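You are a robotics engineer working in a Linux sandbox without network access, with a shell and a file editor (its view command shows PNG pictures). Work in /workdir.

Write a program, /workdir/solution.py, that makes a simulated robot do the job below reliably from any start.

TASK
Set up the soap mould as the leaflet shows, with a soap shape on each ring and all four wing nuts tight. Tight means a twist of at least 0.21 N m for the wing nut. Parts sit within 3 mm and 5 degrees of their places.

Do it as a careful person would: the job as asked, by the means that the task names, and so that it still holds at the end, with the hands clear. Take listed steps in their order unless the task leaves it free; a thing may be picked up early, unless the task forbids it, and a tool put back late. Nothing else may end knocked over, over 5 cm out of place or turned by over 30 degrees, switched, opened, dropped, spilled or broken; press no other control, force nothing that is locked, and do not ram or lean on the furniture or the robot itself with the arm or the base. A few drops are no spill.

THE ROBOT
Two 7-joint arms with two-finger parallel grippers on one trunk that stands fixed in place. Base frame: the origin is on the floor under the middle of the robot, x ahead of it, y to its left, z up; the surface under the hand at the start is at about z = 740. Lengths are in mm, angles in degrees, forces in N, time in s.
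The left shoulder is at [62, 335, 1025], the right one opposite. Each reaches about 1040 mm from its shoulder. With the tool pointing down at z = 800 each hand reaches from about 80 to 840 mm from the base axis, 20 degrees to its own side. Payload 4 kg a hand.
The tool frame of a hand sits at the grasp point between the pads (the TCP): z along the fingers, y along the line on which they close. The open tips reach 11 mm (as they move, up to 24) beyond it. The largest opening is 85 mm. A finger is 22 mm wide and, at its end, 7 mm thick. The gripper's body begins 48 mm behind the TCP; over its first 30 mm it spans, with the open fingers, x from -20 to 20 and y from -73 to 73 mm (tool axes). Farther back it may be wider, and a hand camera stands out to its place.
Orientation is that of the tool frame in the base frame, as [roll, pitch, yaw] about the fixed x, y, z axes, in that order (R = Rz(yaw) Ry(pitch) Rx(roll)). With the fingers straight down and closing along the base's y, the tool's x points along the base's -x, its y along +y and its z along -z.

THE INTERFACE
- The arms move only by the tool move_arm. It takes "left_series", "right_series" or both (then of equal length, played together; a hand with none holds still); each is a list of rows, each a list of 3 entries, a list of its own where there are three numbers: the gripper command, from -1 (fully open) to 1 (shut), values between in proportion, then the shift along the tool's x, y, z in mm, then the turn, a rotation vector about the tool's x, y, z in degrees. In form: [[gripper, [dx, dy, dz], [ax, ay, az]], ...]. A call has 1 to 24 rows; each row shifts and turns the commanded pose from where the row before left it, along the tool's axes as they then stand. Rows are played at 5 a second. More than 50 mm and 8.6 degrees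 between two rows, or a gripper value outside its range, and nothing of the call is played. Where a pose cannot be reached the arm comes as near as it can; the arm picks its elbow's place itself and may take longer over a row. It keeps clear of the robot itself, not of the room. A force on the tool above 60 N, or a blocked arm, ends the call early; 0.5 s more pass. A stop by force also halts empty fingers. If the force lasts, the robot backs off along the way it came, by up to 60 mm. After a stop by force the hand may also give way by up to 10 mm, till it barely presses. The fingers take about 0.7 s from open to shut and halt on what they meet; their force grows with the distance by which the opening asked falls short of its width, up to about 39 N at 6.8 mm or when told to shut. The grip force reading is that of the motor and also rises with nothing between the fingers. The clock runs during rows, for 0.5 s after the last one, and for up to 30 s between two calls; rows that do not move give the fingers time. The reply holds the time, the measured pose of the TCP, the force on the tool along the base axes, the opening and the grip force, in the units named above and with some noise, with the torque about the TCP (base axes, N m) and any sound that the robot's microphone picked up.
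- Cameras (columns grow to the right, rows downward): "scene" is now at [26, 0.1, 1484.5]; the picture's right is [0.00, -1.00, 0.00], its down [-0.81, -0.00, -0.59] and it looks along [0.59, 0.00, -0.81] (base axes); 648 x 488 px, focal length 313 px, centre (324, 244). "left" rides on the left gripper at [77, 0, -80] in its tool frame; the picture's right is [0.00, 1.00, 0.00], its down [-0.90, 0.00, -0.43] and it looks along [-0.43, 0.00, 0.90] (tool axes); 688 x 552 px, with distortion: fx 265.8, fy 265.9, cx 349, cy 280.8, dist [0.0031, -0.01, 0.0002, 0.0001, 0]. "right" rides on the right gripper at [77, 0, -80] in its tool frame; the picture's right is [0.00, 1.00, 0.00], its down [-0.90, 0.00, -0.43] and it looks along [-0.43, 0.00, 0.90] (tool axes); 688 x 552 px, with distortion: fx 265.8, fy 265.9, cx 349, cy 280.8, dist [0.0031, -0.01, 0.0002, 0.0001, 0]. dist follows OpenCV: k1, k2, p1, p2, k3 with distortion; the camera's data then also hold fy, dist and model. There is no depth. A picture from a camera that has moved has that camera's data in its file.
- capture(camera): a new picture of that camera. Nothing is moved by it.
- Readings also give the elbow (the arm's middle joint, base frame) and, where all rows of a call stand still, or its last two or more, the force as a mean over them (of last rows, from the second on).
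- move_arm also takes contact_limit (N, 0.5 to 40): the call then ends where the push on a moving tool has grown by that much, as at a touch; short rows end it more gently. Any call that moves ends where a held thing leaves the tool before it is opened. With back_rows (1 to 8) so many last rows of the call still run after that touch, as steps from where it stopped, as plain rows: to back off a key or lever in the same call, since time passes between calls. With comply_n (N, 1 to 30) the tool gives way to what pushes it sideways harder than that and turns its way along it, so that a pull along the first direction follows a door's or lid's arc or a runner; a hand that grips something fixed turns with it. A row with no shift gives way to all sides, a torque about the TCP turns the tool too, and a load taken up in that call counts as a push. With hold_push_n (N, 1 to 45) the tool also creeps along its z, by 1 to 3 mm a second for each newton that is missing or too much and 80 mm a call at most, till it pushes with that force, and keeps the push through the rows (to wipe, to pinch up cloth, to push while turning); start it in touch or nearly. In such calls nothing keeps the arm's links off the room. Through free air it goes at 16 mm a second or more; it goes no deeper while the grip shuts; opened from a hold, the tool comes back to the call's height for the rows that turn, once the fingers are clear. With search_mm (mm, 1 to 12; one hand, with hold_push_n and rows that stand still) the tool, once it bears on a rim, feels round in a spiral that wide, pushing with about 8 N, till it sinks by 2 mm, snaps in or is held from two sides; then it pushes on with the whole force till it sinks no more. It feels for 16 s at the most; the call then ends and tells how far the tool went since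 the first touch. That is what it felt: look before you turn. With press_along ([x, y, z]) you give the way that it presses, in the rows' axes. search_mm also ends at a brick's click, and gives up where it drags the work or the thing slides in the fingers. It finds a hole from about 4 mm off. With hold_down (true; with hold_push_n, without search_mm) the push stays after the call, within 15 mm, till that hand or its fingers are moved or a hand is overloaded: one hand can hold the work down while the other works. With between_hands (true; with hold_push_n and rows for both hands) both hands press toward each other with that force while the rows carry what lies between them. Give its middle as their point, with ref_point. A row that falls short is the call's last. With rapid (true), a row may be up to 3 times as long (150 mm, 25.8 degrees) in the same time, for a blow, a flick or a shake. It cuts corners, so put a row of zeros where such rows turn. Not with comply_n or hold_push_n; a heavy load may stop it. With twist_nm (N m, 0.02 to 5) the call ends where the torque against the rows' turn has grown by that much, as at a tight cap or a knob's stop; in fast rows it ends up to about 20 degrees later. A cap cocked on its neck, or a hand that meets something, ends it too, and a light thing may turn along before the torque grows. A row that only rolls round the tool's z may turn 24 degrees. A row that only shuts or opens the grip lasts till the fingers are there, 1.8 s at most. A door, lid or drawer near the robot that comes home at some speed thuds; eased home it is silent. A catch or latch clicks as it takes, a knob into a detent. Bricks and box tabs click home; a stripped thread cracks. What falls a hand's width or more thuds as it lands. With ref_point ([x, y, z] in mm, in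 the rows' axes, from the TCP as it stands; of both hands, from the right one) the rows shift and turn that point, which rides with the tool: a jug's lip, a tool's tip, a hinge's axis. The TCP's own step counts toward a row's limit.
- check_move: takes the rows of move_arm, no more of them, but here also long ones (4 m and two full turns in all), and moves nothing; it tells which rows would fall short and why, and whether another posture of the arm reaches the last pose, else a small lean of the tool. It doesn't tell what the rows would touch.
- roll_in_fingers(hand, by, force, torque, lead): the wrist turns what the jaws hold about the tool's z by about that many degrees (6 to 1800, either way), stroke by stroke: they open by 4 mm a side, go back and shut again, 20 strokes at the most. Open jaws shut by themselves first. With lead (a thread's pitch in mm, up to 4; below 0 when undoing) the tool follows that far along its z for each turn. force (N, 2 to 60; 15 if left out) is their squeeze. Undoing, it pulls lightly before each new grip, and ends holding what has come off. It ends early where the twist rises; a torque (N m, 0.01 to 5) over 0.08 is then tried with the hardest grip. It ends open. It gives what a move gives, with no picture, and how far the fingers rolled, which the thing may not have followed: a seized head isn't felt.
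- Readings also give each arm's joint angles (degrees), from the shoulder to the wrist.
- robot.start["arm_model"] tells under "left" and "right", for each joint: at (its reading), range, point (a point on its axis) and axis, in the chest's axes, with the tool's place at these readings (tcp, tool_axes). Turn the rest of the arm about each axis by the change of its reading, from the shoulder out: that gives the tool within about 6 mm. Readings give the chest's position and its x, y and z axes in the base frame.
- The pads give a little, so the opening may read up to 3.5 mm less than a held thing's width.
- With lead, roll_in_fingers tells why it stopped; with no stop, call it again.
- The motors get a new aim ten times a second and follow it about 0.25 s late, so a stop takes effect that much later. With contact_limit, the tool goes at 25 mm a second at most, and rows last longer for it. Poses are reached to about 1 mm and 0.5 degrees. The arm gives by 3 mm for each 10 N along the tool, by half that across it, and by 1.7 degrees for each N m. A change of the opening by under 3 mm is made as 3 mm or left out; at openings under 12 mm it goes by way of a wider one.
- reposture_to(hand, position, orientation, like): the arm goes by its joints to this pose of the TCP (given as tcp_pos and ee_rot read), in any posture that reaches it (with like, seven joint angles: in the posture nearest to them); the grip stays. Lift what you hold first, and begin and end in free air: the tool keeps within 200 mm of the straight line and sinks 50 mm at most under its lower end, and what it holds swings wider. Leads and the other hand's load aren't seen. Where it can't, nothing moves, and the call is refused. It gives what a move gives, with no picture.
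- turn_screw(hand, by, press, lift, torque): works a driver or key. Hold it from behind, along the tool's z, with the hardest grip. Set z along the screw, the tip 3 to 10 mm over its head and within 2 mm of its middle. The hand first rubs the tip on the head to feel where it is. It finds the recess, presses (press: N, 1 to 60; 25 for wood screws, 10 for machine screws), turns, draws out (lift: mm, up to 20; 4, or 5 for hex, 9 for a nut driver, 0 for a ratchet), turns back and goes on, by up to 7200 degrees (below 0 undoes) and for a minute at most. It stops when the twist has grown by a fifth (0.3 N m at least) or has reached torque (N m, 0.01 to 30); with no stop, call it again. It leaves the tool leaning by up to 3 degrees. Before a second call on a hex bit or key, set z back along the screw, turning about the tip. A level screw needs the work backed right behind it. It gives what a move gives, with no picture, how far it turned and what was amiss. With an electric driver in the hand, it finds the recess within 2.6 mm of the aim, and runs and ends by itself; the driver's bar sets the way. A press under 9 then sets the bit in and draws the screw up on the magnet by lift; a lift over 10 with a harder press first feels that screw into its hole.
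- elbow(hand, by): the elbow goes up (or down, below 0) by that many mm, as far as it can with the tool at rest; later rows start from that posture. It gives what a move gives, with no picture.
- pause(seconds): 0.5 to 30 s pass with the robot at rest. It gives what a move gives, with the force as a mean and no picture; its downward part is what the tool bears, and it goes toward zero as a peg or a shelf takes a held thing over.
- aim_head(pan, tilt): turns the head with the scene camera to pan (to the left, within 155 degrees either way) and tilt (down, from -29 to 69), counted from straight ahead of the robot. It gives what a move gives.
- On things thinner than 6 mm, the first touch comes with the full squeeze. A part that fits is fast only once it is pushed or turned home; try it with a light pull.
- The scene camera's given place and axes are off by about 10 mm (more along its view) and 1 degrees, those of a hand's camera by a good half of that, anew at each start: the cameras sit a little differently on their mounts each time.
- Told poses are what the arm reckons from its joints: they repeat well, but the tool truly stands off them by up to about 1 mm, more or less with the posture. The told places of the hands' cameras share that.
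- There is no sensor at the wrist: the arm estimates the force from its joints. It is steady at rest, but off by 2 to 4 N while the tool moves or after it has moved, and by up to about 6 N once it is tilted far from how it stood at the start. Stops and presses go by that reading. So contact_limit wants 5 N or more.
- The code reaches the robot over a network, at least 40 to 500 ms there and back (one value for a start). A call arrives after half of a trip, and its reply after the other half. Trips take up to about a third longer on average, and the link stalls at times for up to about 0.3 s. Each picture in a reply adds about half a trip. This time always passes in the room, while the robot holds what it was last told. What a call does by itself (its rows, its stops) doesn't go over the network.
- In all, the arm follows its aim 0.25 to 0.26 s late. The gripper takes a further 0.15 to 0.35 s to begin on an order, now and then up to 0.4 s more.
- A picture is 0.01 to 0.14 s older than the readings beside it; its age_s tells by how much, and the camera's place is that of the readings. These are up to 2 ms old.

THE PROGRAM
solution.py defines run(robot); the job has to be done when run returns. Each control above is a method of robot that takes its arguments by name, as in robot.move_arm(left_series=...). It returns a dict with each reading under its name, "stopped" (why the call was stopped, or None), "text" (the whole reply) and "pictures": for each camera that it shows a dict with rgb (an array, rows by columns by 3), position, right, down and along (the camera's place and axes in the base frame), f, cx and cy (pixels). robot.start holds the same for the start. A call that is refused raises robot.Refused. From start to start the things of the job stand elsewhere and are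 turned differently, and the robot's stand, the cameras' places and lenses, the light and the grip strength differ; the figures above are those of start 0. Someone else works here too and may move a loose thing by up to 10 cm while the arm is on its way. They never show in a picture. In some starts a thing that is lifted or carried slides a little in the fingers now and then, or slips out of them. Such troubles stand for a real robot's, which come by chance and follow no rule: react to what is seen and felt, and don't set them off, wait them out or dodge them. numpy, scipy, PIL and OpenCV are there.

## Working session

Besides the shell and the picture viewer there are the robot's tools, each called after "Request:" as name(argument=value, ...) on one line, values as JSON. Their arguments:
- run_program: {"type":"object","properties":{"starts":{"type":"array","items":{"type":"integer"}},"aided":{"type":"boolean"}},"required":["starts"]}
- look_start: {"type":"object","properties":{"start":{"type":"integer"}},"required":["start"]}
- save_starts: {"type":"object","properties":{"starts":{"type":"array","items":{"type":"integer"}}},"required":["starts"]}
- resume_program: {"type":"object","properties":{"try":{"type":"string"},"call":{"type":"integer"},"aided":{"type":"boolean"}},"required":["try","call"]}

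Start 0 reads:
t: 0.0
left_tcp_pos: [453.2, 75.5, 1079.1]
left_ee_rot: [180.0, 0.0, -179.9]
left_wrist_force: [0.0, 0.0, 0.0]
left_wrist_torque: [0.0, 0.0, 0.0]
left_grip_width: 85.2
left_gripper_force: 0.1
left_joint angles: [20.2, 23.1, -20.0, 72.7, 7.7, 85.5, 140.6]
left_elbow: [214.9, 278.8, 1412.8]
right_tcp_pos: [446.7, -310.0, 1046.5]
right_ee_rot: [-180.0, 0.0, -180.0]
right_wrist_force: [0.0, 0.0, 0.0]
right_wrist_torque: [0.0, 0.0, 0.0]
right_grip_width: 85.2
right_gripper_force: 0.2
right_joint angles: [-48.5, 37.5, -89.6, 92.1, 37.6, 88.1, 137.6]
right_elbow: [218.1, -526.1, 1362.1]
chest position: [-0.1, 0.0, 1024.8]
chest axes: [[1.0, 0.0004, 0.0], [-0.0004, 1.0, 0.0], [0.0, 0.0, 1.0]]
head pan, tilt: [0.0, 54.0]
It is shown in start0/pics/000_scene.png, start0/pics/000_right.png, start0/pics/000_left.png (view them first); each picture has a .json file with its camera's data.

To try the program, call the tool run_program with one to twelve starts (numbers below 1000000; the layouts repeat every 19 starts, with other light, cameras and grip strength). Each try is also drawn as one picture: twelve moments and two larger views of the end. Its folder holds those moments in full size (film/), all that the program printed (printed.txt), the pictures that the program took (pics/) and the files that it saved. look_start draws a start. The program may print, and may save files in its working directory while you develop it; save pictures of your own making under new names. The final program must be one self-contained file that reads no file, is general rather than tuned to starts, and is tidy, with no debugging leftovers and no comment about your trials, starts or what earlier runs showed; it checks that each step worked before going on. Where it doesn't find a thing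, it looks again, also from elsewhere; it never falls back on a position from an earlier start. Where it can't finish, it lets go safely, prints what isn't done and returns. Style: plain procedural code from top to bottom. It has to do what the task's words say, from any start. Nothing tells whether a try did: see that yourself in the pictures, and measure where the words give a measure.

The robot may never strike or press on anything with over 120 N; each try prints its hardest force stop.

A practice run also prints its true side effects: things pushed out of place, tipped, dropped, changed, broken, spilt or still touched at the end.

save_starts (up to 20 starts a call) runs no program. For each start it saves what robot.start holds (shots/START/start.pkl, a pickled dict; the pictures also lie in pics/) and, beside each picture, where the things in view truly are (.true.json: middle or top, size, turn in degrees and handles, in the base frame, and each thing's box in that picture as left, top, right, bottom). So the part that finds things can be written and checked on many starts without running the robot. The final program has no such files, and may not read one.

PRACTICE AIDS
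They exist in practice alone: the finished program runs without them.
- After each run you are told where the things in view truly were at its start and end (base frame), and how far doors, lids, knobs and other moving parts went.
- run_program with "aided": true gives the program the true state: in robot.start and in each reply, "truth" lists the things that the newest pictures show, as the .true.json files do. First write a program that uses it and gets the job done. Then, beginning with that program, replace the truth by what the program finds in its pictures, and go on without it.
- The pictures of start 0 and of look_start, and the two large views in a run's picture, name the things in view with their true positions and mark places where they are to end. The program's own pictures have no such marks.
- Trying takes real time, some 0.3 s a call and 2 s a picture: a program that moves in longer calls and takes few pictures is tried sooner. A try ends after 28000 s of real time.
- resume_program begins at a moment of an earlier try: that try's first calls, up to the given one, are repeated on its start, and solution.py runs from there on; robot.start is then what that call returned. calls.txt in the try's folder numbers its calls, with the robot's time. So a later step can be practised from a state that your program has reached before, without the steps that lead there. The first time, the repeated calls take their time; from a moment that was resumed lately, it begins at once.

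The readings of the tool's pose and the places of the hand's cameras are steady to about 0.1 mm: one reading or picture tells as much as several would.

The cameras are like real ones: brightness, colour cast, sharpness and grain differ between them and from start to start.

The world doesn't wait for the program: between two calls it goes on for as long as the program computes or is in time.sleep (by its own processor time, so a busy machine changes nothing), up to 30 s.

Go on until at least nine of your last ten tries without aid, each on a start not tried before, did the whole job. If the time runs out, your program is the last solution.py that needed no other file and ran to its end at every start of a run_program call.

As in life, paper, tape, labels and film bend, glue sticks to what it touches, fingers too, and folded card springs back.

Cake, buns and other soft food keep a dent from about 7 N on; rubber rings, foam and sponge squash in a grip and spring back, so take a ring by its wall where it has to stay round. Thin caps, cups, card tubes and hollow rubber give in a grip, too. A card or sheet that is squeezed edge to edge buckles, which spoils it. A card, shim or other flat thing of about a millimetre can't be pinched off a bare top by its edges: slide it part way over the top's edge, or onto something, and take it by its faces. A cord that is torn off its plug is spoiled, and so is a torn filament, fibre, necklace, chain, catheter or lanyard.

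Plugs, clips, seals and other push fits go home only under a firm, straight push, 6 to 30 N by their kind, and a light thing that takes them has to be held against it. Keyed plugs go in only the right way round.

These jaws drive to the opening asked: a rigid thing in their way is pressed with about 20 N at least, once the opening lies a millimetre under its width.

```bash
cd /workdir; ls -laR . | head -50; cat start0/pics/*.json; nproc; python3 -c "import cv2, scipy, numpy; print(cv2.__version__, scipy.__version__, numpy.__version__)"
```

```text
.:
total 16
drwxr-xr-x  4 agent agent 4096 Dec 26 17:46 .
drwxr-xr-x 22 root  root  4096 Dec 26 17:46 ..
drwxr-xr-x  2 agent agent 4096 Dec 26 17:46 pics
drwxr-xr-x  3 agent agent 4096 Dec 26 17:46 start0

./pics:
total 8
drwxr-xr-x 2 agent agent 4096 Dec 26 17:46 .
drwxr-xr-x 4 agent agent 4096 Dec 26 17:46 ..

./start0:
total 12
drwxr-xr-x 3 agent agent 4096 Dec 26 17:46 .
drwxr-xr-x 4 agent agent 4096 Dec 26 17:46 ..
drwxr-xr-x 2 agent agent 4096 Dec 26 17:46 pics

./start0/pics:
total 1464
drwxr-xr-x 2 agent agent   4096 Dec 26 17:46 .
drwxr-xr-x 3 agent agent   4096 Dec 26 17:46 ..
-rw-r--r-- 1 agent agent    268 Jan  1  1970 000_left.json
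-rw-r--r-- 1 agent agent 501748 Jan  1  1970 000_left.png
-rw-r--r-- 1 agent agent    270 Jan  1  1970 000_right.json
-rw-r--r-- 1 agent agent 582412 Jan  1  1970 000_right.png
-rw-r--r-- 1 agent agent    189 Jan  1  1970 000_scene.json
-rw-r--r-- 1 agent agent 388629 Jan  1  1970 000_scene.png
{"position": [377.3, 74.2, 1158.8], "right": [-0.0007, 1.0, 0.002], "down": [0.9023, -0.0003, 0.4312], "along": [0.4312, 0.0021, -0.9023], "f": 265.8, "cx": 349.0, "cy": 280.8, "fy": 265.9, "dist": [0.0031, -0.01, 0.0002, 0.0001, 0], "model": "radial", "age_s": 0.026}{"position": [369.4, -310.4, 1124.8], "right": [0.0004, 1.0, 0.0027], "down": [0.9019, -0.0016, 0.4318], "along": [0.4318, 0.0023, -0.9019], "f": 265.8, "cx": 349.0, "cy": 280.8, "fy": 265.9, "dist": [0.0031, -0.01, 0.0002, 0.0001, 0], "model": "radial", "age_s": 0.034}{"position": [26.0, 0.1, 1484.5], "right": [0.001, -1.0, 0.0], "down": [-0.8085, -0.0008, -0.5884], "along": [0.5884, 0.0006, -0.8085], "f": 313.0, "cx": 324.0, "cy": 244.0, "age_s": 0.036}2
4.12.0 1.16.1 2.3.5
```

View /workdir/start0/pics/000_scene.png

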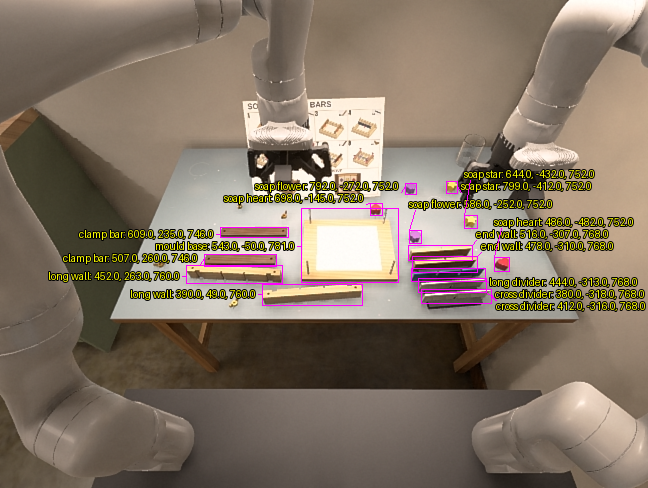

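View /workdir/start0/pics/000_right.png

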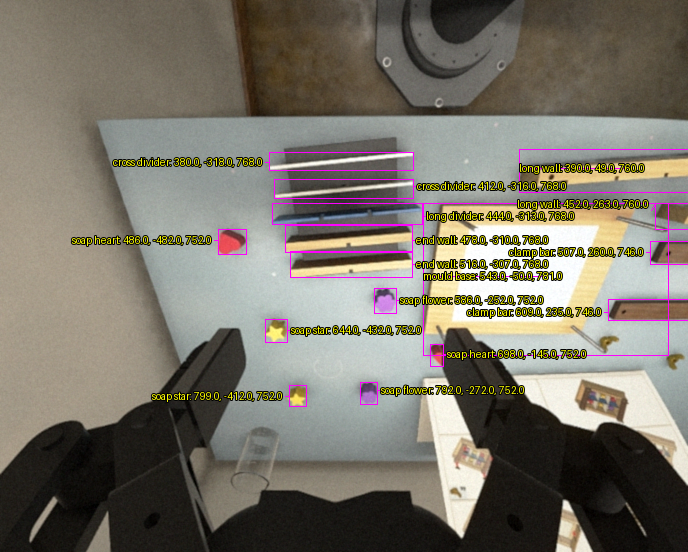

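View /workdir/start0/pics/000_left.png

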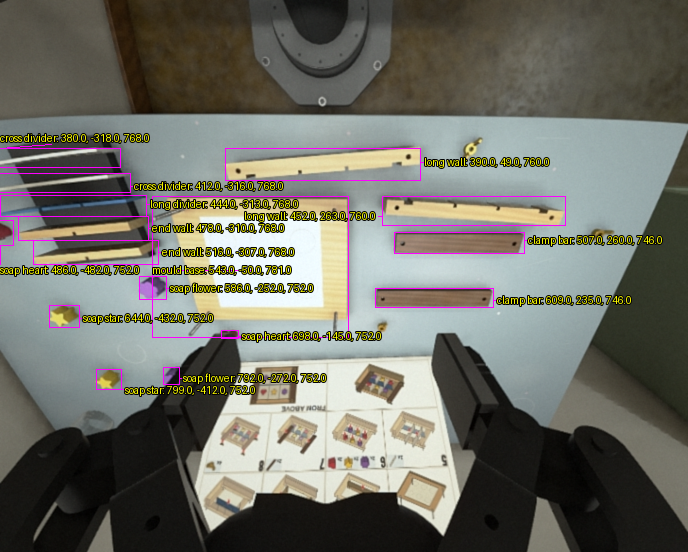

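Request:
save_starts(starts=[0,1,2,3,4,5,6,7,8,9,10,11,12,13,14,15,16,17,18])

```text
shots/0: start.pkl, pics/000_scene.true.json, pics/000_right.true.json, pics/000_left.true.json
shots/1: start.pkl, pics/000_scene.true.json, pics/000_right.true.json, pics/000_left.true.json
shots/2: start.pkl, pics/000_scene.true.json, pics/000_right.true.json, pics/000_left.true.json
shots/3: start.pkl, pics/000_scene.true.json, pics/000_right.true.json, pics/000_left.true.json
shots/4: start.pkl, pics/000_scene.true.json, pics/000_right.true.json, pics/000_left.true.json
shots/5: start.pkl, pics/000_scene.true.json, pics/000_right.true.json, pics/000_left.true.json
shots/6: start.pkl, pics/000_scene.true.json, pics/000_right.true.json, pics/000_left.true.json
shots/7: start.pkl, pics/000_scene.true.json, pics/000_right.true.json, pics/000_left.true.json
shots/8: start.pkl, pics/000_scene.true.json, pics/000_right.true.json, pics/000_left.true.json
shots/9: start.pkl, pics/000_scene.true.json, pics/000_right.true.json, pics/000_left.true.json
shots/10: start.pkl, pics/000_scene.true.json, pics/000_right.true.json, pics/000_left.true.json
shots/11: start.pkl, pics/000_scene.true.json, pics/000_right.true.json, pics/000_left.true.json
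shots/12: start.pkl, pics/000_scene.true.json, pics/000_right.true.json, pics/000_left.true.json
shots/13: start.pkl, pics/000_scene.true.json, pics/000_right.true.json, pics/000_left.true.json
shots/14: start.pkl, pics/000_scene.true.json, pics/000_right.true.json, pics/000_left.true.json
shots/15: start.pkl, pics/000_scene.true.json, pics/000_right.true.json, pics/000_left.true.json
shots/16: start.pkl, pics/000_scene.true.json, pics/000_right.true.json, pics/000_left.true.json
shots/17: start.pkl, pics/000_scene.true.json, pics/000_right.true.json, pics/000_left.true.json
shots/18: start.pkl, pics/000_scene.true.json, pics/000_right.true.json, pics/000_left.true.json
```

Request:
look_start(start=1)

```text
t: 0.0
left_tcp_pos: [441.7, 128.0, 1090.5]
left_ee_rot: [-180.0, 0.0, 180.0]
left_wrist_force: [0.0, 0.0, 0.0]
left_wrist_torque: [0.0, 0.0, 0.0]
left_grip_width: 85.2
left_gripper_force: 0.0
left_joint angles: [7.2, 18.9, -29.9, 78.0, 9.3, 85.4, 143.6]
left_elbow: [193.0, 319.9, 1424.0]
right_tcp_pos: [466.8, -278.6, 1091.6]
right_ee_rot: [-180.0, 0.0, -180.0]
right_wrist_force: [0.0, 0.0, 0.0]
right_wrist_torque: [0.0, 0.0, 0.0]
right_grip_width: 85.2
right_gripper_force: 0.1
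right_joint angles: [-38.4, 29.5, -75.7, 81.2, 28.5, 90.7, 145.1]
right_elbow: [212.1, -463.1, 1394.0]
chest position: [0.0, -0.0, 1025.1]
chest axes: [[1.0, 0.0004, 0.0], [-0.0004, 1.0, 0.0], [0.0, 0.0, 1.0]]
head pan, tilt: [12.3, 55.6]
pictures: runs/002_start1/pics/000_scene.png, runs/002_start1/pics/000_right.png, runs/002_start1/pics/000_left.png
```

```bash
cd /workdir; cat shots/0/pics/000_scene.true.json; echo; cat shots/0/pics/000_left.true.json; echo; python3 -c "
import pickle
d=pickle.load(open('shots/0/start.pkl','rb'))
for k,v in d.items():
    if k=='pictures':
        for c,p in v.items(): print(c,{a:(b if a!='rgb' else b.shape) for a,b in p.items()})
    else: print(k,v)
"
```

```text
{"time_s": 0.0, "things": [{"name": "mould base", "centre": [543.0, -50.0, 781.0], "size": [264.0, 212.0, 83.0], "yaw": -90.0, "tilt": 0, "foot_top_z": [740.0, 823.0], "box": [301, 208, 398, 282]}, {"name": "long divider", "centre": [444.0, -313.0, 768.0], "size": [190.0, 4.0, 40.0], "yaw": -85.0, "tilt": 0, "foot_top_z": [748.0, 788.0], "box": [411, 268, 485, 281]}, {"name": "long wall", "centre": [390.0, 49.0, 760.0], "size": [254.0, 20.0, 40.0], "yaw": -85.0, "tilt": 0, "foot_top_z": [740.0, 780.0], "box": [262, 284, 362, 305]}, {"name": "end wall", "centre": [478.0, -310.0, 768.0], "size": [168.0, 12.0, 40.0], "yaw": -85.0, "tilt": 0, "foot_top_z": [748.0, 788.0], "box": [412, 256, 477, 272]}, {"name": "cross divider", "centre": [380.0, -318.0, 768.0], "size": [168.0, 4.0, 40.0], "yaw": -85.0, "tilt": 0, "foot_top_z": [748.0, 788.0], "box": [421, 289, 491, 303]}, {"name": "clamp bar", "centre": [507.0, 260.0, 746.0], "size": [202.0, 32.0, 12.0], "yaw": -90.0, "tilt": 0, "foot_top_z": [740.0, 752.0], "box": [204, 254, 276, 266]}, {"name": "long wall", "centre": [452.0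, 263.0, 760.0], "size": [254.0, 20.0, 40.0], "yaw": 87.0, "tilt": 0, "foot_top_z": [740.0, 780.0], "box": [186, 265, 282, 283]}, {"name": "end wall", "centre": [516.0, -307.0, 768.0], "size": [168.0, 12.0, 40.0], "yaw": -85.0, "tilt": 0, "foot_top_z": [748.0, 788.0], "box": [408, 245, 472, 260]}, {"name": "cross divider", "centre": [412.0, -316.0, 768.0], "size": [168.0, 4.0, 40.0], "yaw": -85.0, "tilt": 0, "foot_top_z": [748.0, 788.0], "box": [418, 278, 486, 292]}, {"name": "clamp bar", "centre": [609.0, 235.0, 746.0], "size": [202.0, 32.0, 12.0], "yaw": 90.0, "tilt": 0, "foot_top_z": [740.0, 752.0], "box": [220, 227, 288, 237]}, {"name": "soap heart", "centre": [486.0, -482.0, 752.0], "size": [34.0, 31.0, 24.0], "yaw": -69.0, "tilt": 0, "foot_top_z": [740.0, 764.0], "box": [494, 257, 509, 271]}, {"name": "soap star", "centre": [799.0, -412.0, 752.0], "size": [33.0, 31.0, 24.0], "yaw": 163.0, "tilt": 0, "foot_top_z": [740.0, 764.0], "box": [446, 181, 457, 193]}, {"name": "soap flower", "centre": [792.0, -272.0, 752.0], "size": [30.0, 33.0, 24.0], "yaw": 72.0, "tilt": 0, "foot_top_z": [740.0, 764.0], "box": [405, 183, 416, 194]}, {"name": "soap flower", "centre": [586.0, -252.0, 752.0], "size": [30.0, 33.0, 24.0], "yaw": 10.0, "tilt": 0, "foot_top_z": [740.0, 764.0], "box": [409, 230, 421, 243]}, {"name": "soap star", "centre": [644.0, -432.0, 752.0], "size": [33.0, 31.0, 24.0], "yaw": -32.0, "tilt": 0, "foot_top_z": [740.0, 764.0], "box": [464, 215, 477, 228]}, {"name": "soap heart", "centre": [698.0, -145.0, 752.0], "size": [34.0, 31.0, 24.0], "yaw": 91.0, "tilt": 0, "foot_top_z": [740.0, 764.0], "box": [370, 203, 382, 215]}]}
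{"time_s": 0.0, "things": [{"name": "mould base", "centre": [543.0, -50.0, 781.0], "size": [264.0, 212.0, 83.0], "yaw": -90.0, "tilt": 0, "foot_top_z": [740.0, 823.0], "box": [152, 196, 348, 337]}, {"name": "long divider", "centre": [444.0, -313.0, 768.0], "size": [190.0, 4.0, 40.0], "yaw": -85.0, "tilt": 0, "foot_top_z": [748.0, 788.0], "box": [0, 195, 146, 216]}, {"name": "long wall", "centre": [390.0, 49.0, 760.0], "size": [254.0, 20.0, 40.0], "yaw": -85.0, "tilt": 0, "foot_top_z": [740.0, 780.0], "box": [225, 148, 420, 180]}, {"name": "end wall", "centre": [478.0, -310.0, 768.0], "size": [168.0, 12.0, 40.0], "yaw": -85.0, "tilt": 0, "foot_top_z": [748.0, 788.0], "box": [18, 216, 148, 240]}, {"name": "cross divider", "centre": [380.0, -318.0, 768.0], "size": [168.0, 4.0, 40.0], "yaw": -85.0, "tilt": 0, "foot_top_z": [748.0, 788.0], "box": [-18, 148, 120, 167]}, {"name": "clamp bar", "centre": [507.0, 260.0, 746.0], "size": [202.0, 32.0, 12.0], "yaw": -90.0, "tilt": 0, "foot_top_z": [740.0, 752.0], "box": [394, 232, 524, 253]}, {"name": "long wall", "centre": [452.0, 263.0, 760.0], "size": [254.0, 20.0, 40.0], "yaw": 87.0, "tilt": 0, "foot_top_z": [740.0, 780.0], "box": [382, 196, 565, 225]}, {"name": "end wall", "centre": [516.0, -307.0, 768.0], "size": [168.0, 12.0, 40.0], "yaw": -85.0, "tilt": 0, "foot_top_z": [748.0, 788.0], "box": [33, 240, 158, 264]}, {"name": "cross divider", "centre": [412.0, -316.0, 768.0], "size": [168.0, 4.0, 40.0], "yaw": -85.0, "tilt": 0, "foot_top_z": [748.0, 788.0], "box": [-6, 173, 130, 192]}, {"name": "clamp bar", "centre": [609.0, 235.0, 746.0], "size": [202.0, 32.0, 12.0], "yaw": 90.0, "tilt": 0, "foot_top_z": [740.0, 752.0], "box": [375, 288, 493, 307]}, {"name": "soap heart", "centre": [486.0, -482.0, 752.0], "size": [34.0, 31.0, 24.0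], "yaw": -69.0, "tilt": 0, "foot_top_z": [740.0, 764.0], "box": [-23, 220, 13, 245]}, {"name": "soap star", "centre": [799.0, -412.0, 752.0], "size": [33.0, 31.0, 24.0], "yaw": 163.0, "tilt": 0, "foot_top_z": [740.0, 764.0], "box": [96, 369, 121, 389]}, {"name": "soap flower", "centre": [792.0, -272.0, 752.0], "size": [30.0, 33.0, 24.0], "yaw": 72.0, "tilt": 0, "foot_top_z": [740.0, 764.0], "box": [163, 367, 179, 384]}, {"name": "soap flower", "centre": [586.0, -252.0, 752.0], "size": [30.0, 33.0, 24.0], "yaw": 10.0, "tilt": 0, "foot_top_z": [740.0, 764.0], "box": [139, 276, 166, 299]}, {"name": "soap star", "centre": [644.0, -432.0, 752.0], "size": [33.0, 31.0, 24.0], "yaw": -32.0, "tilt": 0, "foot_top_z": [740.0, 764.0], "box": [49, 305, 79, 327]}, {"name": "soap heart", "centre": [698.0, -145.0, 752.0], "size": [34.0, 31.0, 24.0], "yaw": 91.0, "tilt": 0, "foot_top_z": [740.0, 764.0], "box": [221, 330, 238, 338]}]}
stopped None
text t: 0.0
left_tcp_pos: [453.2, 75.5, 1079.1]
left_ee_rot: [180.0, 0.0, -179.9]
left_wrist_force: [0.0, 0.0, 0.0]
left_wrist_torque: [0.0, 0.0, 0.0]
left_grip_width: 85.2
left_gripper_force: 0.1
left_joint angles: [20.2, 23.1, -20.0, 72.7, 7.7, 85.5, 140.6]
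left_elbow: [214.9, 278.8, 1412.8]
right_tcp_pos: [446.7, -310.0, 1046.5]
right_ee_rot: [-180.0, 0.0, -180.0]
right_wrist_force: [0.0, 0.0, 0.0]
right_wrist_torque: [0.0, 0.0, 0.0]
right_grip_width: 85.2
right_gripper_force: 0.2
right_joint angles: [-48.5, 37.5, -89.6, 92.1, 37.6, 88.1, 137.6]
right_elbow: [218.1, -526.1, 1362.1]
chest position: [-0.1, 0.0, 1024.8]
chest axes: [[1.0, 0.0004, 0.0], [-0.0004, 1.0, 0.0], [0.0, 0.0, 1.0]]
head pan, tilt: [0.0, 54.0]
t 0.0
left_tcp_pos [453.2, 75.5, 1079.1]
left_ee_rot [180.0, 0.0, -179.9]
left_wrist_force [0.0, 0.0, 0.0]
left_wrist_torque [0.0, 0.0, 0.0]
left_grip_width 85.2
left_gripper_force 0.1
left_joint angles [20.2, 23.1, -20.0, 72.7, 7.7, 85.5, 140.6]
left_elbow [214.9, 278.8, 1412.8]
right_tcp_pos [446.7, -310.0, 1046.5]
right_ee_rot [-180.0, 0.0, -180.0]
right_wrist_force [0.0, 0.0, 0.0]
right_wrist_torque [0.0, 0.0, 0.0]
right_grip_width 85.2
right_gripper_force 0.2
right_joint angles [-48.5, 37.5, -89.6, 92.1, 37.6, 88.1, 137.6]
right_elbow [218.1, -526.1, 1362.1]
chest position [-0.1, 0.0, 1024.8]
chest axes [[1.0, 0.0004, 0.0], [-0.0004, 1.0, 0.0], [0.0, 0.0, 1.0]]
head pan, tilt [0.0, 54.0]
scene {'position': array([2.6000e+01, 1.0000e-01, 1.4845e+03]), 'right': array([ 0.001, -1.   ,  0.   ]), 'down': array([-8.085e-01, -8.000e-04, -5.884e-01]), 'along': array([ 5.884e-01,  6.000e-04, -8.085e-01]), 'f': 313.0, 'cx': 324.0, 'cy': 244.0, 'age_s': 0.036, 'rgb': (488, 648, 3)}
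right {'position': array([ 369.4, -310.4, 1124.8]), 'right': array([4.0e-04, 1.0e+00, 2.7e-03]), 'down': array([ 0.9019, -0.0016,  0.4318]), 'along': array([ 0.4318,  0.0023, -0.9019]), 'f': 265.8, 'cx': 349.0, 'cy': 280.8, 'fy': 265.9, 'dist': array([ 0.0031, -0.01  ,  0.0002,  0.0001,  0.    ]), 'model': 'radial', 'age_s': 0.034, 'rgb': (552, 688, 3)}
left {'position': array([ 377.3,   74.2, 1158.8]), 'right': array([-7.e-04,  1.e+00,  2.e-03]), 'down': array([ 9.023e-01, -3.000e-04,  4.312e-01]), 'along': array([ 0.4312,  0.0021, -0.9023]), 'f': 265.8, 'cx': 349.0, 'cy': 280.8, 'fy': 265.9, 'dist': array([ 0.0031, -0.01  ,  0.0002,  0.0001,  0.    ]), 'model': 'radial', 'age_s': 0.026, 'rgb': (552, 688, 3)}
arm_model {'left': {'at': [20.19, 23.12, -20.01, 72.71, 7.73, 85.48, 140.64], 'range': [[-175.0, 175.0], [-126.0, 126.0], [-175.0, 175.0], [2.0, 145.0], [-175.0, 175.0], [-117.0, 117.0], [-175.0, 175.0]], 'point': [[60.0, 330.0, -128.4], [61.9, 335.0, 0.0], [141.6, 312.5, 193.5], [215.2, 279.1, 387.8], [372.0, 142.5, 372.2], [453.6, 75.4, 363.9], [453.4, 75.3, 196.4]], 'axis': [[0.0, 0.0, -1.0], [0.3451, 0.9386, 0.0], [0.3685, -0.1355, 0.9197], [0.6196, 0.7733, -0.1343], [0.7712, -0.6316, -0.0789], [0.6336, 0.7737, -0.0002], [-0.0002, -0.0001, -1.0]], 'slides': [False, False, False, False, False, False, False], 'tcp': [453.4, 75.3, 54.4], 'tool_axes': [[-1.0, -0.0007, 0.0002], [-0.0007, 1.0, -0.0001], [-0.0002, -0.0001, -1.0]]}, 'right': {'at': [-48.55, 37.52, -89.55, 92.06, 37.55, 88.05, 137.63], 'range': [[-175.0, 175.0], [-126.0, 126.0], [-175.0, 175.0], [2.0, 145.0], [-175.0, 175.0], [-117.0, 117.0], [-175.0, 175.0]], 'point': [[60.0, -330.0, -128.4], [56.0, -333.6, 0.0], [136.0, -433.8, 166.9], [217.5, -526.0, 337.6], [368.2, -381.9, 334.5], [446.3, -310.4, 331.0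], [446.3, -310.2, 163.6]], 'axis': [[0.0, 0.0, 1.0], [0.7495, 0.662, 0.0], [-0.4032, 0.4565, -0.7931], [-0.5192, 0.5996, 0.609], [-0.7386, -0.6733, 0.0333], [-0.6737, 0.739, -0.0002], [-0.0006, -0.0003, 1.0]], 'slides': [False, False, False, False, False, False, False], 'tcp': [446.4, -310.2, 21.5], 'tool_axes': [[-1.0, 0.0003, -0.0006], [0.0003, 1.0, 0.0003], [0.0006, 0.0003, -1.0]]}}
```

View /workdir/runs/002_start1/pics/000_scene.png

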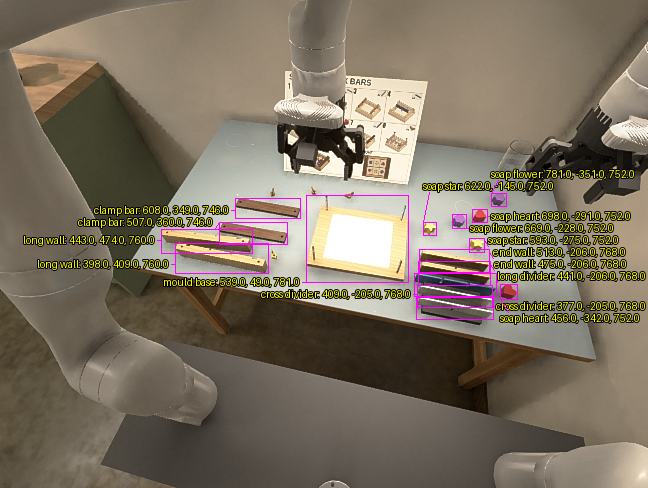

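```bash
cd /workdir; mkdir -p dev; cat > dev/mont.py <<'E'
import pickle, cv2, numpy as np, json
ims=[]
for s in range(19):
    d=pickle.load(open(f'shots/{s}/start.pkl','rb'))
    im=d['pictures']['scene']['rgb'][60:380,84:624].copy()
    im=cv2.cvtColor(im,cv2.COLOR_RGB2BGR)
    cv2.putText(im,str(s),(5,25),0,0.8,(0,255,0),2)
    ims.append(im)
    print(s,d['left_tcp_pos'],d['right_tcp_pos'],d['head pan, tilt'],d['chest position'], d['pictures']['left']['f'],d['pictures']['left']['cx'],d['pictures']['left']['cy'],d['pictures']['left']['rgb'].shape,d['pictures']['left']['dist'])
    T={}
    for c in ['scene','left','right']:
        for t in json.load(open(f'shots/{s}/pics/000_{c}.true.json'))['things']:
            T[(t['name'],tuple(t['centre']))]=t
    print('   ',' | '.join(f"{k[0]} {k[1][0]:.0f},{k[1][1]:.0f},{k[1][2]:.0f},{T[k]['yaw']:.0f}" for k in sorted(T)))
ims.append(ims[0]*0)
cv2.imwrite('dev/m1.png',np.vstack([np.hstack(ims[i*3:i*3+3]) for i in range(3)]))
ims+= [ims[0]*0]
cv2.imwrite('dev/m2.png',np.vstack([np.hstack(ims[i*3:i*3+3]) for i in range(3,7)]))
E
python3 dev/mont.py
```

```text
0 [453.2, 75.5, 1079.1] [446.7, -310.0, 1046.5] [0.0, 54.0] [-0.1, 0.0, 1024.8] 265.8 349.0 280.8 (552, 688, 3) [ 0.0031 -0.01    0.0002  0.0001  0.    ]
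    clamp bar 507,260,746,-90 | clamp bar 609,235,746,90 | cross divider 380,-318,768,-85 | cross divider 412,-316,768,-85 | end wall 478,-310,768,-85 | end wall 516,-307,768,-85 | long divider 444,-313,768,-85 | long wall 390,49,760,-85 | long wall 452,263,760,87 | mould base 543,-50,781,-90 | soap flower 586,-252,752,10 | soap flower 792,-272,752,72 | soap heart 486,-482,752,-69 | soap heart 698,-145,752,91 | soap star 644,-432,752,-32 | soap star 799,-412,752,163
1 [441.7, 128.0, 1090.5] [466.8, -278.6, 1091.6] [12.3, 55.6] [0.0, -0.0, 1025.1] 265.8 349.0 280.8 (552, 688, 3) [ 0.0031 -0.01    0.0002  0.0001  0.    ]
    clamp bar 507,360,746,-90 | clamp bar 608,349,746,89 | cross divider 377,-205,768,-91 | cross divider 409,-205,768,-91 | end wall 475,-206,768,-91 | end wall 513,-206,768,-91 | long divider 441,-206,768,-91 | long wall 398,409,760,-91 | long wall 443,474,760,-86 | mould base 539,49,781,-89 | soap flower 669,-228,752,-9 | soap flower 781,-351,752,-66 | soap heart 456,-342,752,-144 | soap heart 698,-291,752,-24 | soap star 593,-275,752,-88 | soap star 622,-145,752,102
2 [537.5, 79.2, 1002.4] [451.4, -302.2, 1092.1] [5.8, 60.0] [0.1, -0.1, 1024.8] 265.8 349.0 280.8 (552, 688, 3) [ 0.0031 -0.01    0.0002  0.0001  0.    ]
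    clamp bar 404,313,746,92 | clamp bar 494,335,746,-110 | cross divider 292,-270,768,-90 | cross divider 324,-270,768,-90 | end wall 428,-270,768,-90 | end wall 554,-235,760,-150 | long divider 356,-270,768,-90 | long wall 276,232,760,-83 | long wall 342,331,760,90 | mould base 371,-52,781,0 | soap flower 565,-141,752,-28 | soap flower 698,-335,752,-76 | soap heart 557,-35,752,69 | soap heart 633,-76,752,48 | soap star 522,-349,752,11 | soap star 608,-395,752,-17
3 [454.1, 75.9, 1052.8] [482.5, -250.7, 1029.7] [7.6, 60.1] [0.1, -0.0, 1025.0] 265.8 349.0 280.8 (552, 688, 3) [ 0.0031 -0.01    0.0002  0.0001  0.    ]
    clamp bar 415,350,746,-95 | clamp bar 509,341,746,-67 | cross divider 297,-228,768,-90 | cross divider 329,-228,768,-90 | end wall 395,-228,768,-90 | end wall 433,-228,768,-90 | long divider 361,-228,768,-90 | long wall 272,144,760,-84 | long wall 343,397,760,97 | mould base 466,51,781,1 | soap flower 568,-160,752,89 | soap flower 627,-306,752,-71 | soap heart 387,-368,752,-14 | soap heart 515,-133,752,70 | soap star 535,-247,752,-29 | soap star 569,-105,752,-79
4 [464.5, 282.2, 1028.7] [436.1, -145.5, 1054.3] [7.3, 46.4] [0.0, -0.0, 1024.8] 265.8 349.0 280.8 (552, 688, 3) [ 0.0031 -0.01    0.0002  0.0001  0.    ]
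    clamp bar 595,455,746,-17 | clamp bar 606,618,746,15 | cross divider 374,-209,768,-96 | cross divider 406,-212,768,-96 | end wall 472,-219,768,-96 | end wall 645,-66,760,178 | long divider 438,-216,768,-96 | long wall 394,436,760,-84 | long wall 445,425,760,90 | mould base 545,120,781,-90 | soap flower 384,95,752,121 | soap flower 834,-163,752,12 | soap heart 458,-65,752,169 | soap heart 640,-203,752,78 | soap star 724,-253,752,5 | soap star 734,-189,752,-91
5 [491.0, 233.3, 1011.4] [424.1, -177.8, 1084.0] [9.8, 61.5] [0.1, 0.1, 1024.7] 265.8 349.0 280.8 (552, 688, 3) [ 0.0031 -0.01    0.0002  0.0001  0.    ]
    clamp bar 370,435,746,-89 | clamp bar 477,318,746,-120 | cross divider 257,-153,768,-98 | cross divider 289,-157,768,-98 | end wall 355,-166,768,-98 | end wall 392,-171,768,-98 | long divider 321,-162,768,-98 | long wall 230,379,760,-88 | long wall 292,418,760,84 | mould base 390,58,781,-2 | soap flower 506,-110,752,-150 | soap flower 553,-321,752,-148 | soap heart 212,-14,752,66 | soap heart 646,-192,752,24 | soap star 433,-339,752,108 | soap star 475,-252,752,-158
6 [413.0, 202.1, 1101.0] [407.0, -213.3, 1084.0] [10.8, 61.2] [-0.2, 0.1, 1024.8] 265.8 349.0 280.8 (552, 688, 3) [ 0.0031 -0.01    0.0002  0.0001  0.    ]
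    clamp bar 417,347,746,88 | clamp bar 471,360,746,-90 | cross divider 292,-220,768,-90 | cross divider 324,-220,768,-90 | end wall 255,-192,760,-90 | end wall 465,-165,760,92 | long divider 356,-220,768,-90 | long wall 299,391,760,-90 | long wall 368,400,760,90 | mould base 434,100,781,-178 | soap flower 540,-135,752,161 | soap flower 588,-380,752,-129 | soap heart 566,-215,752,-28 | soap heart 627,-60,752,-165 | soap star 574,-315,752,157 | soap star 602,-122,752,157
7 [429.7, 164.6, 1081.3] [492.2, -231.3, 1003.6] [13.2, 54.1] [0.0, 0.2, 1024.8] 265.8 349.0 280.8 (552, 688, 3) [ 0.0031 -0.01    0.0002  0.0001  0.    ]
    clamp bar 390,379,746,-92 | clamp bar 477,336,746,-98 | cross divider 310,-148,768,-124 | cross divider 336,-166,768,-124 | end wall 391,-202,768,-124 | end wall 423,-224,768,-124 | long divider 363,-184,768,-124 | long wall 266,395,760,-92 | long wall 331,416,760,96 | mould base 418,81,781,-173 | soap flower 518,-287,752,105 | soap flower 606,183,752,162 | soap heart 572,-102,752,-22 | soap heart 573,-230,752,172 | soap star 390,-354,752,106 | soap star 577,-380,752,157
8 [450.5, 93.5, 1092.4] [453.6, -299.6, 1101.1] [1.8, 62.0] [-0.0, -0.0, 1024.8] 265.8 349.0 280.8 (552, 688, 3) [ 0.0031 -0.01    0.0002  0.0001  0.    ]
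    clamp bar 415,279,746,-94 | clamp bar 475,248,746,-92 | cross divider 278,-246,768,-89 | cross divider 310,-246,768,-89 | end wall 414,-245,768,-89 | end wall 455,-438,760,170 | long divider 342,-246,768,-89 | long wall 304,311,760,89 | long wall 348,313,760,93 | mould base 400,8,781,-176 | soap flower 519,-194,752,123 | soap flower 597,-402,752,-90 | soap heart 584,-60,752,-163 | soap heart 603,-119,752,89 | soap star 538,-303,752,-101 | soap star 614,-176,752,175
9 [529.5, 121.9, 1011.5] [458.8, -291.3, 1049.2] [-4.3, 55.4] [0.1, -0.1, 1024.7] 265.8 349.0 280.8 (552, 688, 3) [ 0.0031 -0.01    0.0002  0.0001  0.    ]
    clamp bar 457,210,746,-90 | clamp bar 609,333,746,-1 | cross divider 426,-338,768,-99 | cross divider 458,-343,768,-99 | end wall 523,-354,768,-99 | end wall 560,-360,768,-99 | long divider 489,-348,768,-99 | long wall 327,196,760,-86 | long wall 398,207,760,87 | mould base 467,-75,781,8 | soap flower 651,-385,752,-128 | soap flower 657,-110,752,-123 | soap heart 557,-536,752,2 | soap heart 622,-561,752,18 | soap star 621,-494,752,-124 | soap star 652,-177,752,-62
10 [375.3, 21.6, 1047.4] [483.9, -512.0, 1041.2] [0.3, 54.9] [0.2, 0.0, 1024.8] 265.8 349.0 280.8 (552, 688, 3) [ 0.0031 -0.01    0.0002  0.0001  0.    ]
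    clamp bar 455,294,746,97 | clamp bar 524,254,746,-86 | cross divider 333,-291,768,-86 | cross divider 365,-288,768,-86 | end wall 431,-283,768,-86 | end wall 468,-280,768,-86 | long divider 397,-286,768,-86 | long wall 334,303,760,-91 | long wall 390,276,760,88 | mould base 525,-34,781,-91 | soap flower 531,-261,752,-154 | soap flower 739,-410,752,97 | soap heart 543,-366,752,-87 | soap heart 613,-424,752,121 | soap star 357,-462,752,162 | soap star 461,-419,752,50
11 [537.7, 77.2, 1043.7] [431.2, -331.4, 1064.0] [-5.6, 57.7] [0.2, 0.1, 1024.6] 265.8 349.0 280.8 (552, 688, 3) [ 0.0031 -0.01    0.0002  0.0001  0.    ]
    clamp bar 470,212,746,-79 | clamp bar 556,180,746,-94 | cross divider 320,-344,768,-89 | cross divider 352,-343,768,-89 | end wall 418,-342,768,-89 | end wall 537,-524,760,98 | long divider 384,-342,768,-89 | long wall 315,-64,760,-96 | long wall 356,214,760,99 | mould base 495,-80,781,-90 | soap flower 630,-486,752,-111 | soap flower 737,-380,752,17 | soap heart 548,-259,752,11 | soap heart 655,-228,752,16 | soap star 540,-373,752,-147 | soap star 674,-397,752,138
12 [439.5, 134.7, 1041.1] [476.4, -338.4, 1044.3] [1.0, 48.5] [-0.0, -0.0, 1025.0] 265.8 349.0 280.8 (552, 688, 3) [ 0.0031 -0.01    0.0002  0.0001  0.    ]
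    clamp bar 449,321,746,89 | clamp bar 504,251,746,-89 | cross divider 376,-320,768,-92 | cross divider 408,-321,768,-92 | end wall 512,-326,768,-92 | end wall 588,-497,760,-169 | long divider 440,-323,768,-92 | long wall 345,337,760,-93 | long wall 395,275,760,90 | mould base 514,-20,781,-96 | soap flower 639,-238,752,-129 | soap flower 673,-405,752,-11 | soap heart 332,-55,752,8 | soap heart 570,-217,752,-83 | soap star 336,-180,752,-49 | soap star 494,-204,752,169
13 [451.9, 84.4, 1062.6] [529.6, -335.8, 1005.7] [1.8, 67.0] [-0.0, 0.0, 1024.7] 265.8 349.0 280.8 (552, 688, 3) [ 0.0031 -0.01    0.0002  0.0001  0.    ]
    clamp bar 512,259,746,-84 | clamp bar 575,219,746,-93 | cross divider 375,-345,768,-95 | cross divider 406,-348,768,-95 | end wall 472,-353,768,-95 | end wall 651,-322,760,89 | long divider 438,-351,768,-95 | long wall 362,365,760,85 | long wall 452,289,760,89 | mould base 494,-76,781,-170 | soap flower 581,-368,752,-19 | soap flower 607,-268,752,30 | soap heart 717,-254,752,-89 | soap heart 745,-350,752,-171 | soap star 608,-476,752,101 | soap star 733,-408,752,39
14 [424.1, 177.4, 1071.0] [508.0, -193.7, 1053.0] [20.0, 63.8] [-0.1, -0.0, 1025.0] 265.8 349.0 280.8 (552, 688, 3) [ 0.0031 -0.01    0.0002  0.0001  0.    ]
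    clamp bar 360,371,746,85 | clamp bar 484,369,746,89 | cross divider 230,-180,768,-82 | cross divider 261,-176,768,-82 | end wall 327,-167,768,-82 | end wall 364,-161,768,-82 | long divider 293,-171,768,-82 | long wall 214,435,760,-91 | long wall 378,596,760,-23 | mould base 411,106,781,-86 | soap flower 583,77,752,-120 | soap flower 633,-122,752,67 | soap heart 245,17,752,138 | soap heart 544,-215,752,22 | soap star 463,-295,752,25 | soap star 541,-104,752,-69
15 [510.7, 186.1, 1037.6] [490.1, -234.5, 1069.8] [10.6, 58.5] [-0.1, 0.1, 1024.8] 265.8 349.0 280.8 (552, 688, 3) [ 0.0031 -0.01    0.0002  0.0001  0.    ]
    clamp bar 420,358,746,-92 | clamp bar 491,407,746,-92 | cross divider 286,-184,768,-90 | cross divider 318,-184,768,-90 | end wall 384,-185,768,-90 | end wall 551,-149,760,-168 | long divider 350,-185,768,-90 | long wall 295,372,760,-90 | long wall 362,360,760,91 | mould base 445,78,781,-89 | soap flower 275,31,752,-9 | soap flower 641,-260,752,76 | soap heart 524,-293,752,-76 | soap heart 600,137,752,-136 | soap star 494,-364,752,-7 | soap star 552,-228,752,128
16 [446.0, 114.1, 1049.5] [472.3, -269.5, 1045.4] [10.2, 54.5] [0.1, -0.0, 1024.6] 265.8 349.0 280.8 (552, 688, 3) [ 0.0031 -0.01    0.0002  0.0001  0.    ]
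    clamp bar 502,459,746,-81 | clamp bar 572,405,746,-88 | cross divider 371,-203,768,-93 | cross divider 403,-205,768,-93 | end wall 469,-208,768,-93 | end wall 507,-209,768,-93 | long divider 435,-206,768,-93 | long wall 397,416,760,-87 | long wall 445,425,760,90 | mould base 507,101,781,-16 | soap flower 631,-377,752,-36 | soap flower 644,-206,752,-165 | soap heart 571,-109,752,66 | soap heart 645,-277,752,-8 | soap star 702,-183,752,-158 | soap star 775,-110,752,-40
17 [375.2, 26.9, 1053.1] [427.6, -458.8, 1060.6] [-6.0, 56.5] [-0.0, 0.0, 1024.9] 265.8 349.0 280.8 (552, 688, 3) [ 0.0031 -0.01    0.0002  0.0001  0.    ]
    clamp bar 475,212,746,-92 | clamp bar 713,249,746,-9 | cross divider 355,-363,768,-88 | cross divider 387,-361,768,-88 | end wall 324,-91,760,-87 | end wall 491,-358,768,-88 | long divider 419,-360,768,-88 | long wall 325,232,760,-91 | long wall 380,253,760,84 | mould base 476,-56,781,-94 | soap flower 576,-252,752,39 | soap flower 595,-361,752,-109 | soap heart 662,-388,752,91 | soap heart 757,-435,752,144 | soap star 487,-543,752,75 | soap star 581,-461,752,73
18 [524.1, 144.3, 1023.6] [413.8, -200.4, 1080.1] [-3.8, 54.2] [0.0, -0.0, 1024.9] 265.8 349.0 280.8 (552, 688, 3) [ 0.0031 -0.01    0.0002  0.0001  0.    ]
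    clamp bar 645,222,746,-80 | clamp bar 759,468,746,25 | cross divider 420,-368,768,-88 | cross divider 452,-366,768,-88 | end wall 449,-140,760,-93 | end wall 738,-348,760,96 | long divider 484,-365,768,-88 | long wall 432,169,760,-84 | long wall 507,356,760,-88 | mould base 595,-30,781,-90 | soap flower 625,-295,752,70 | soap flower 764,-12,752,-134 | soap heart 643,-369,752,10 | soap heart 758,-81,752,-121 | soap star 508,-503,752,111 | soap star 560,-221,752,-88
```

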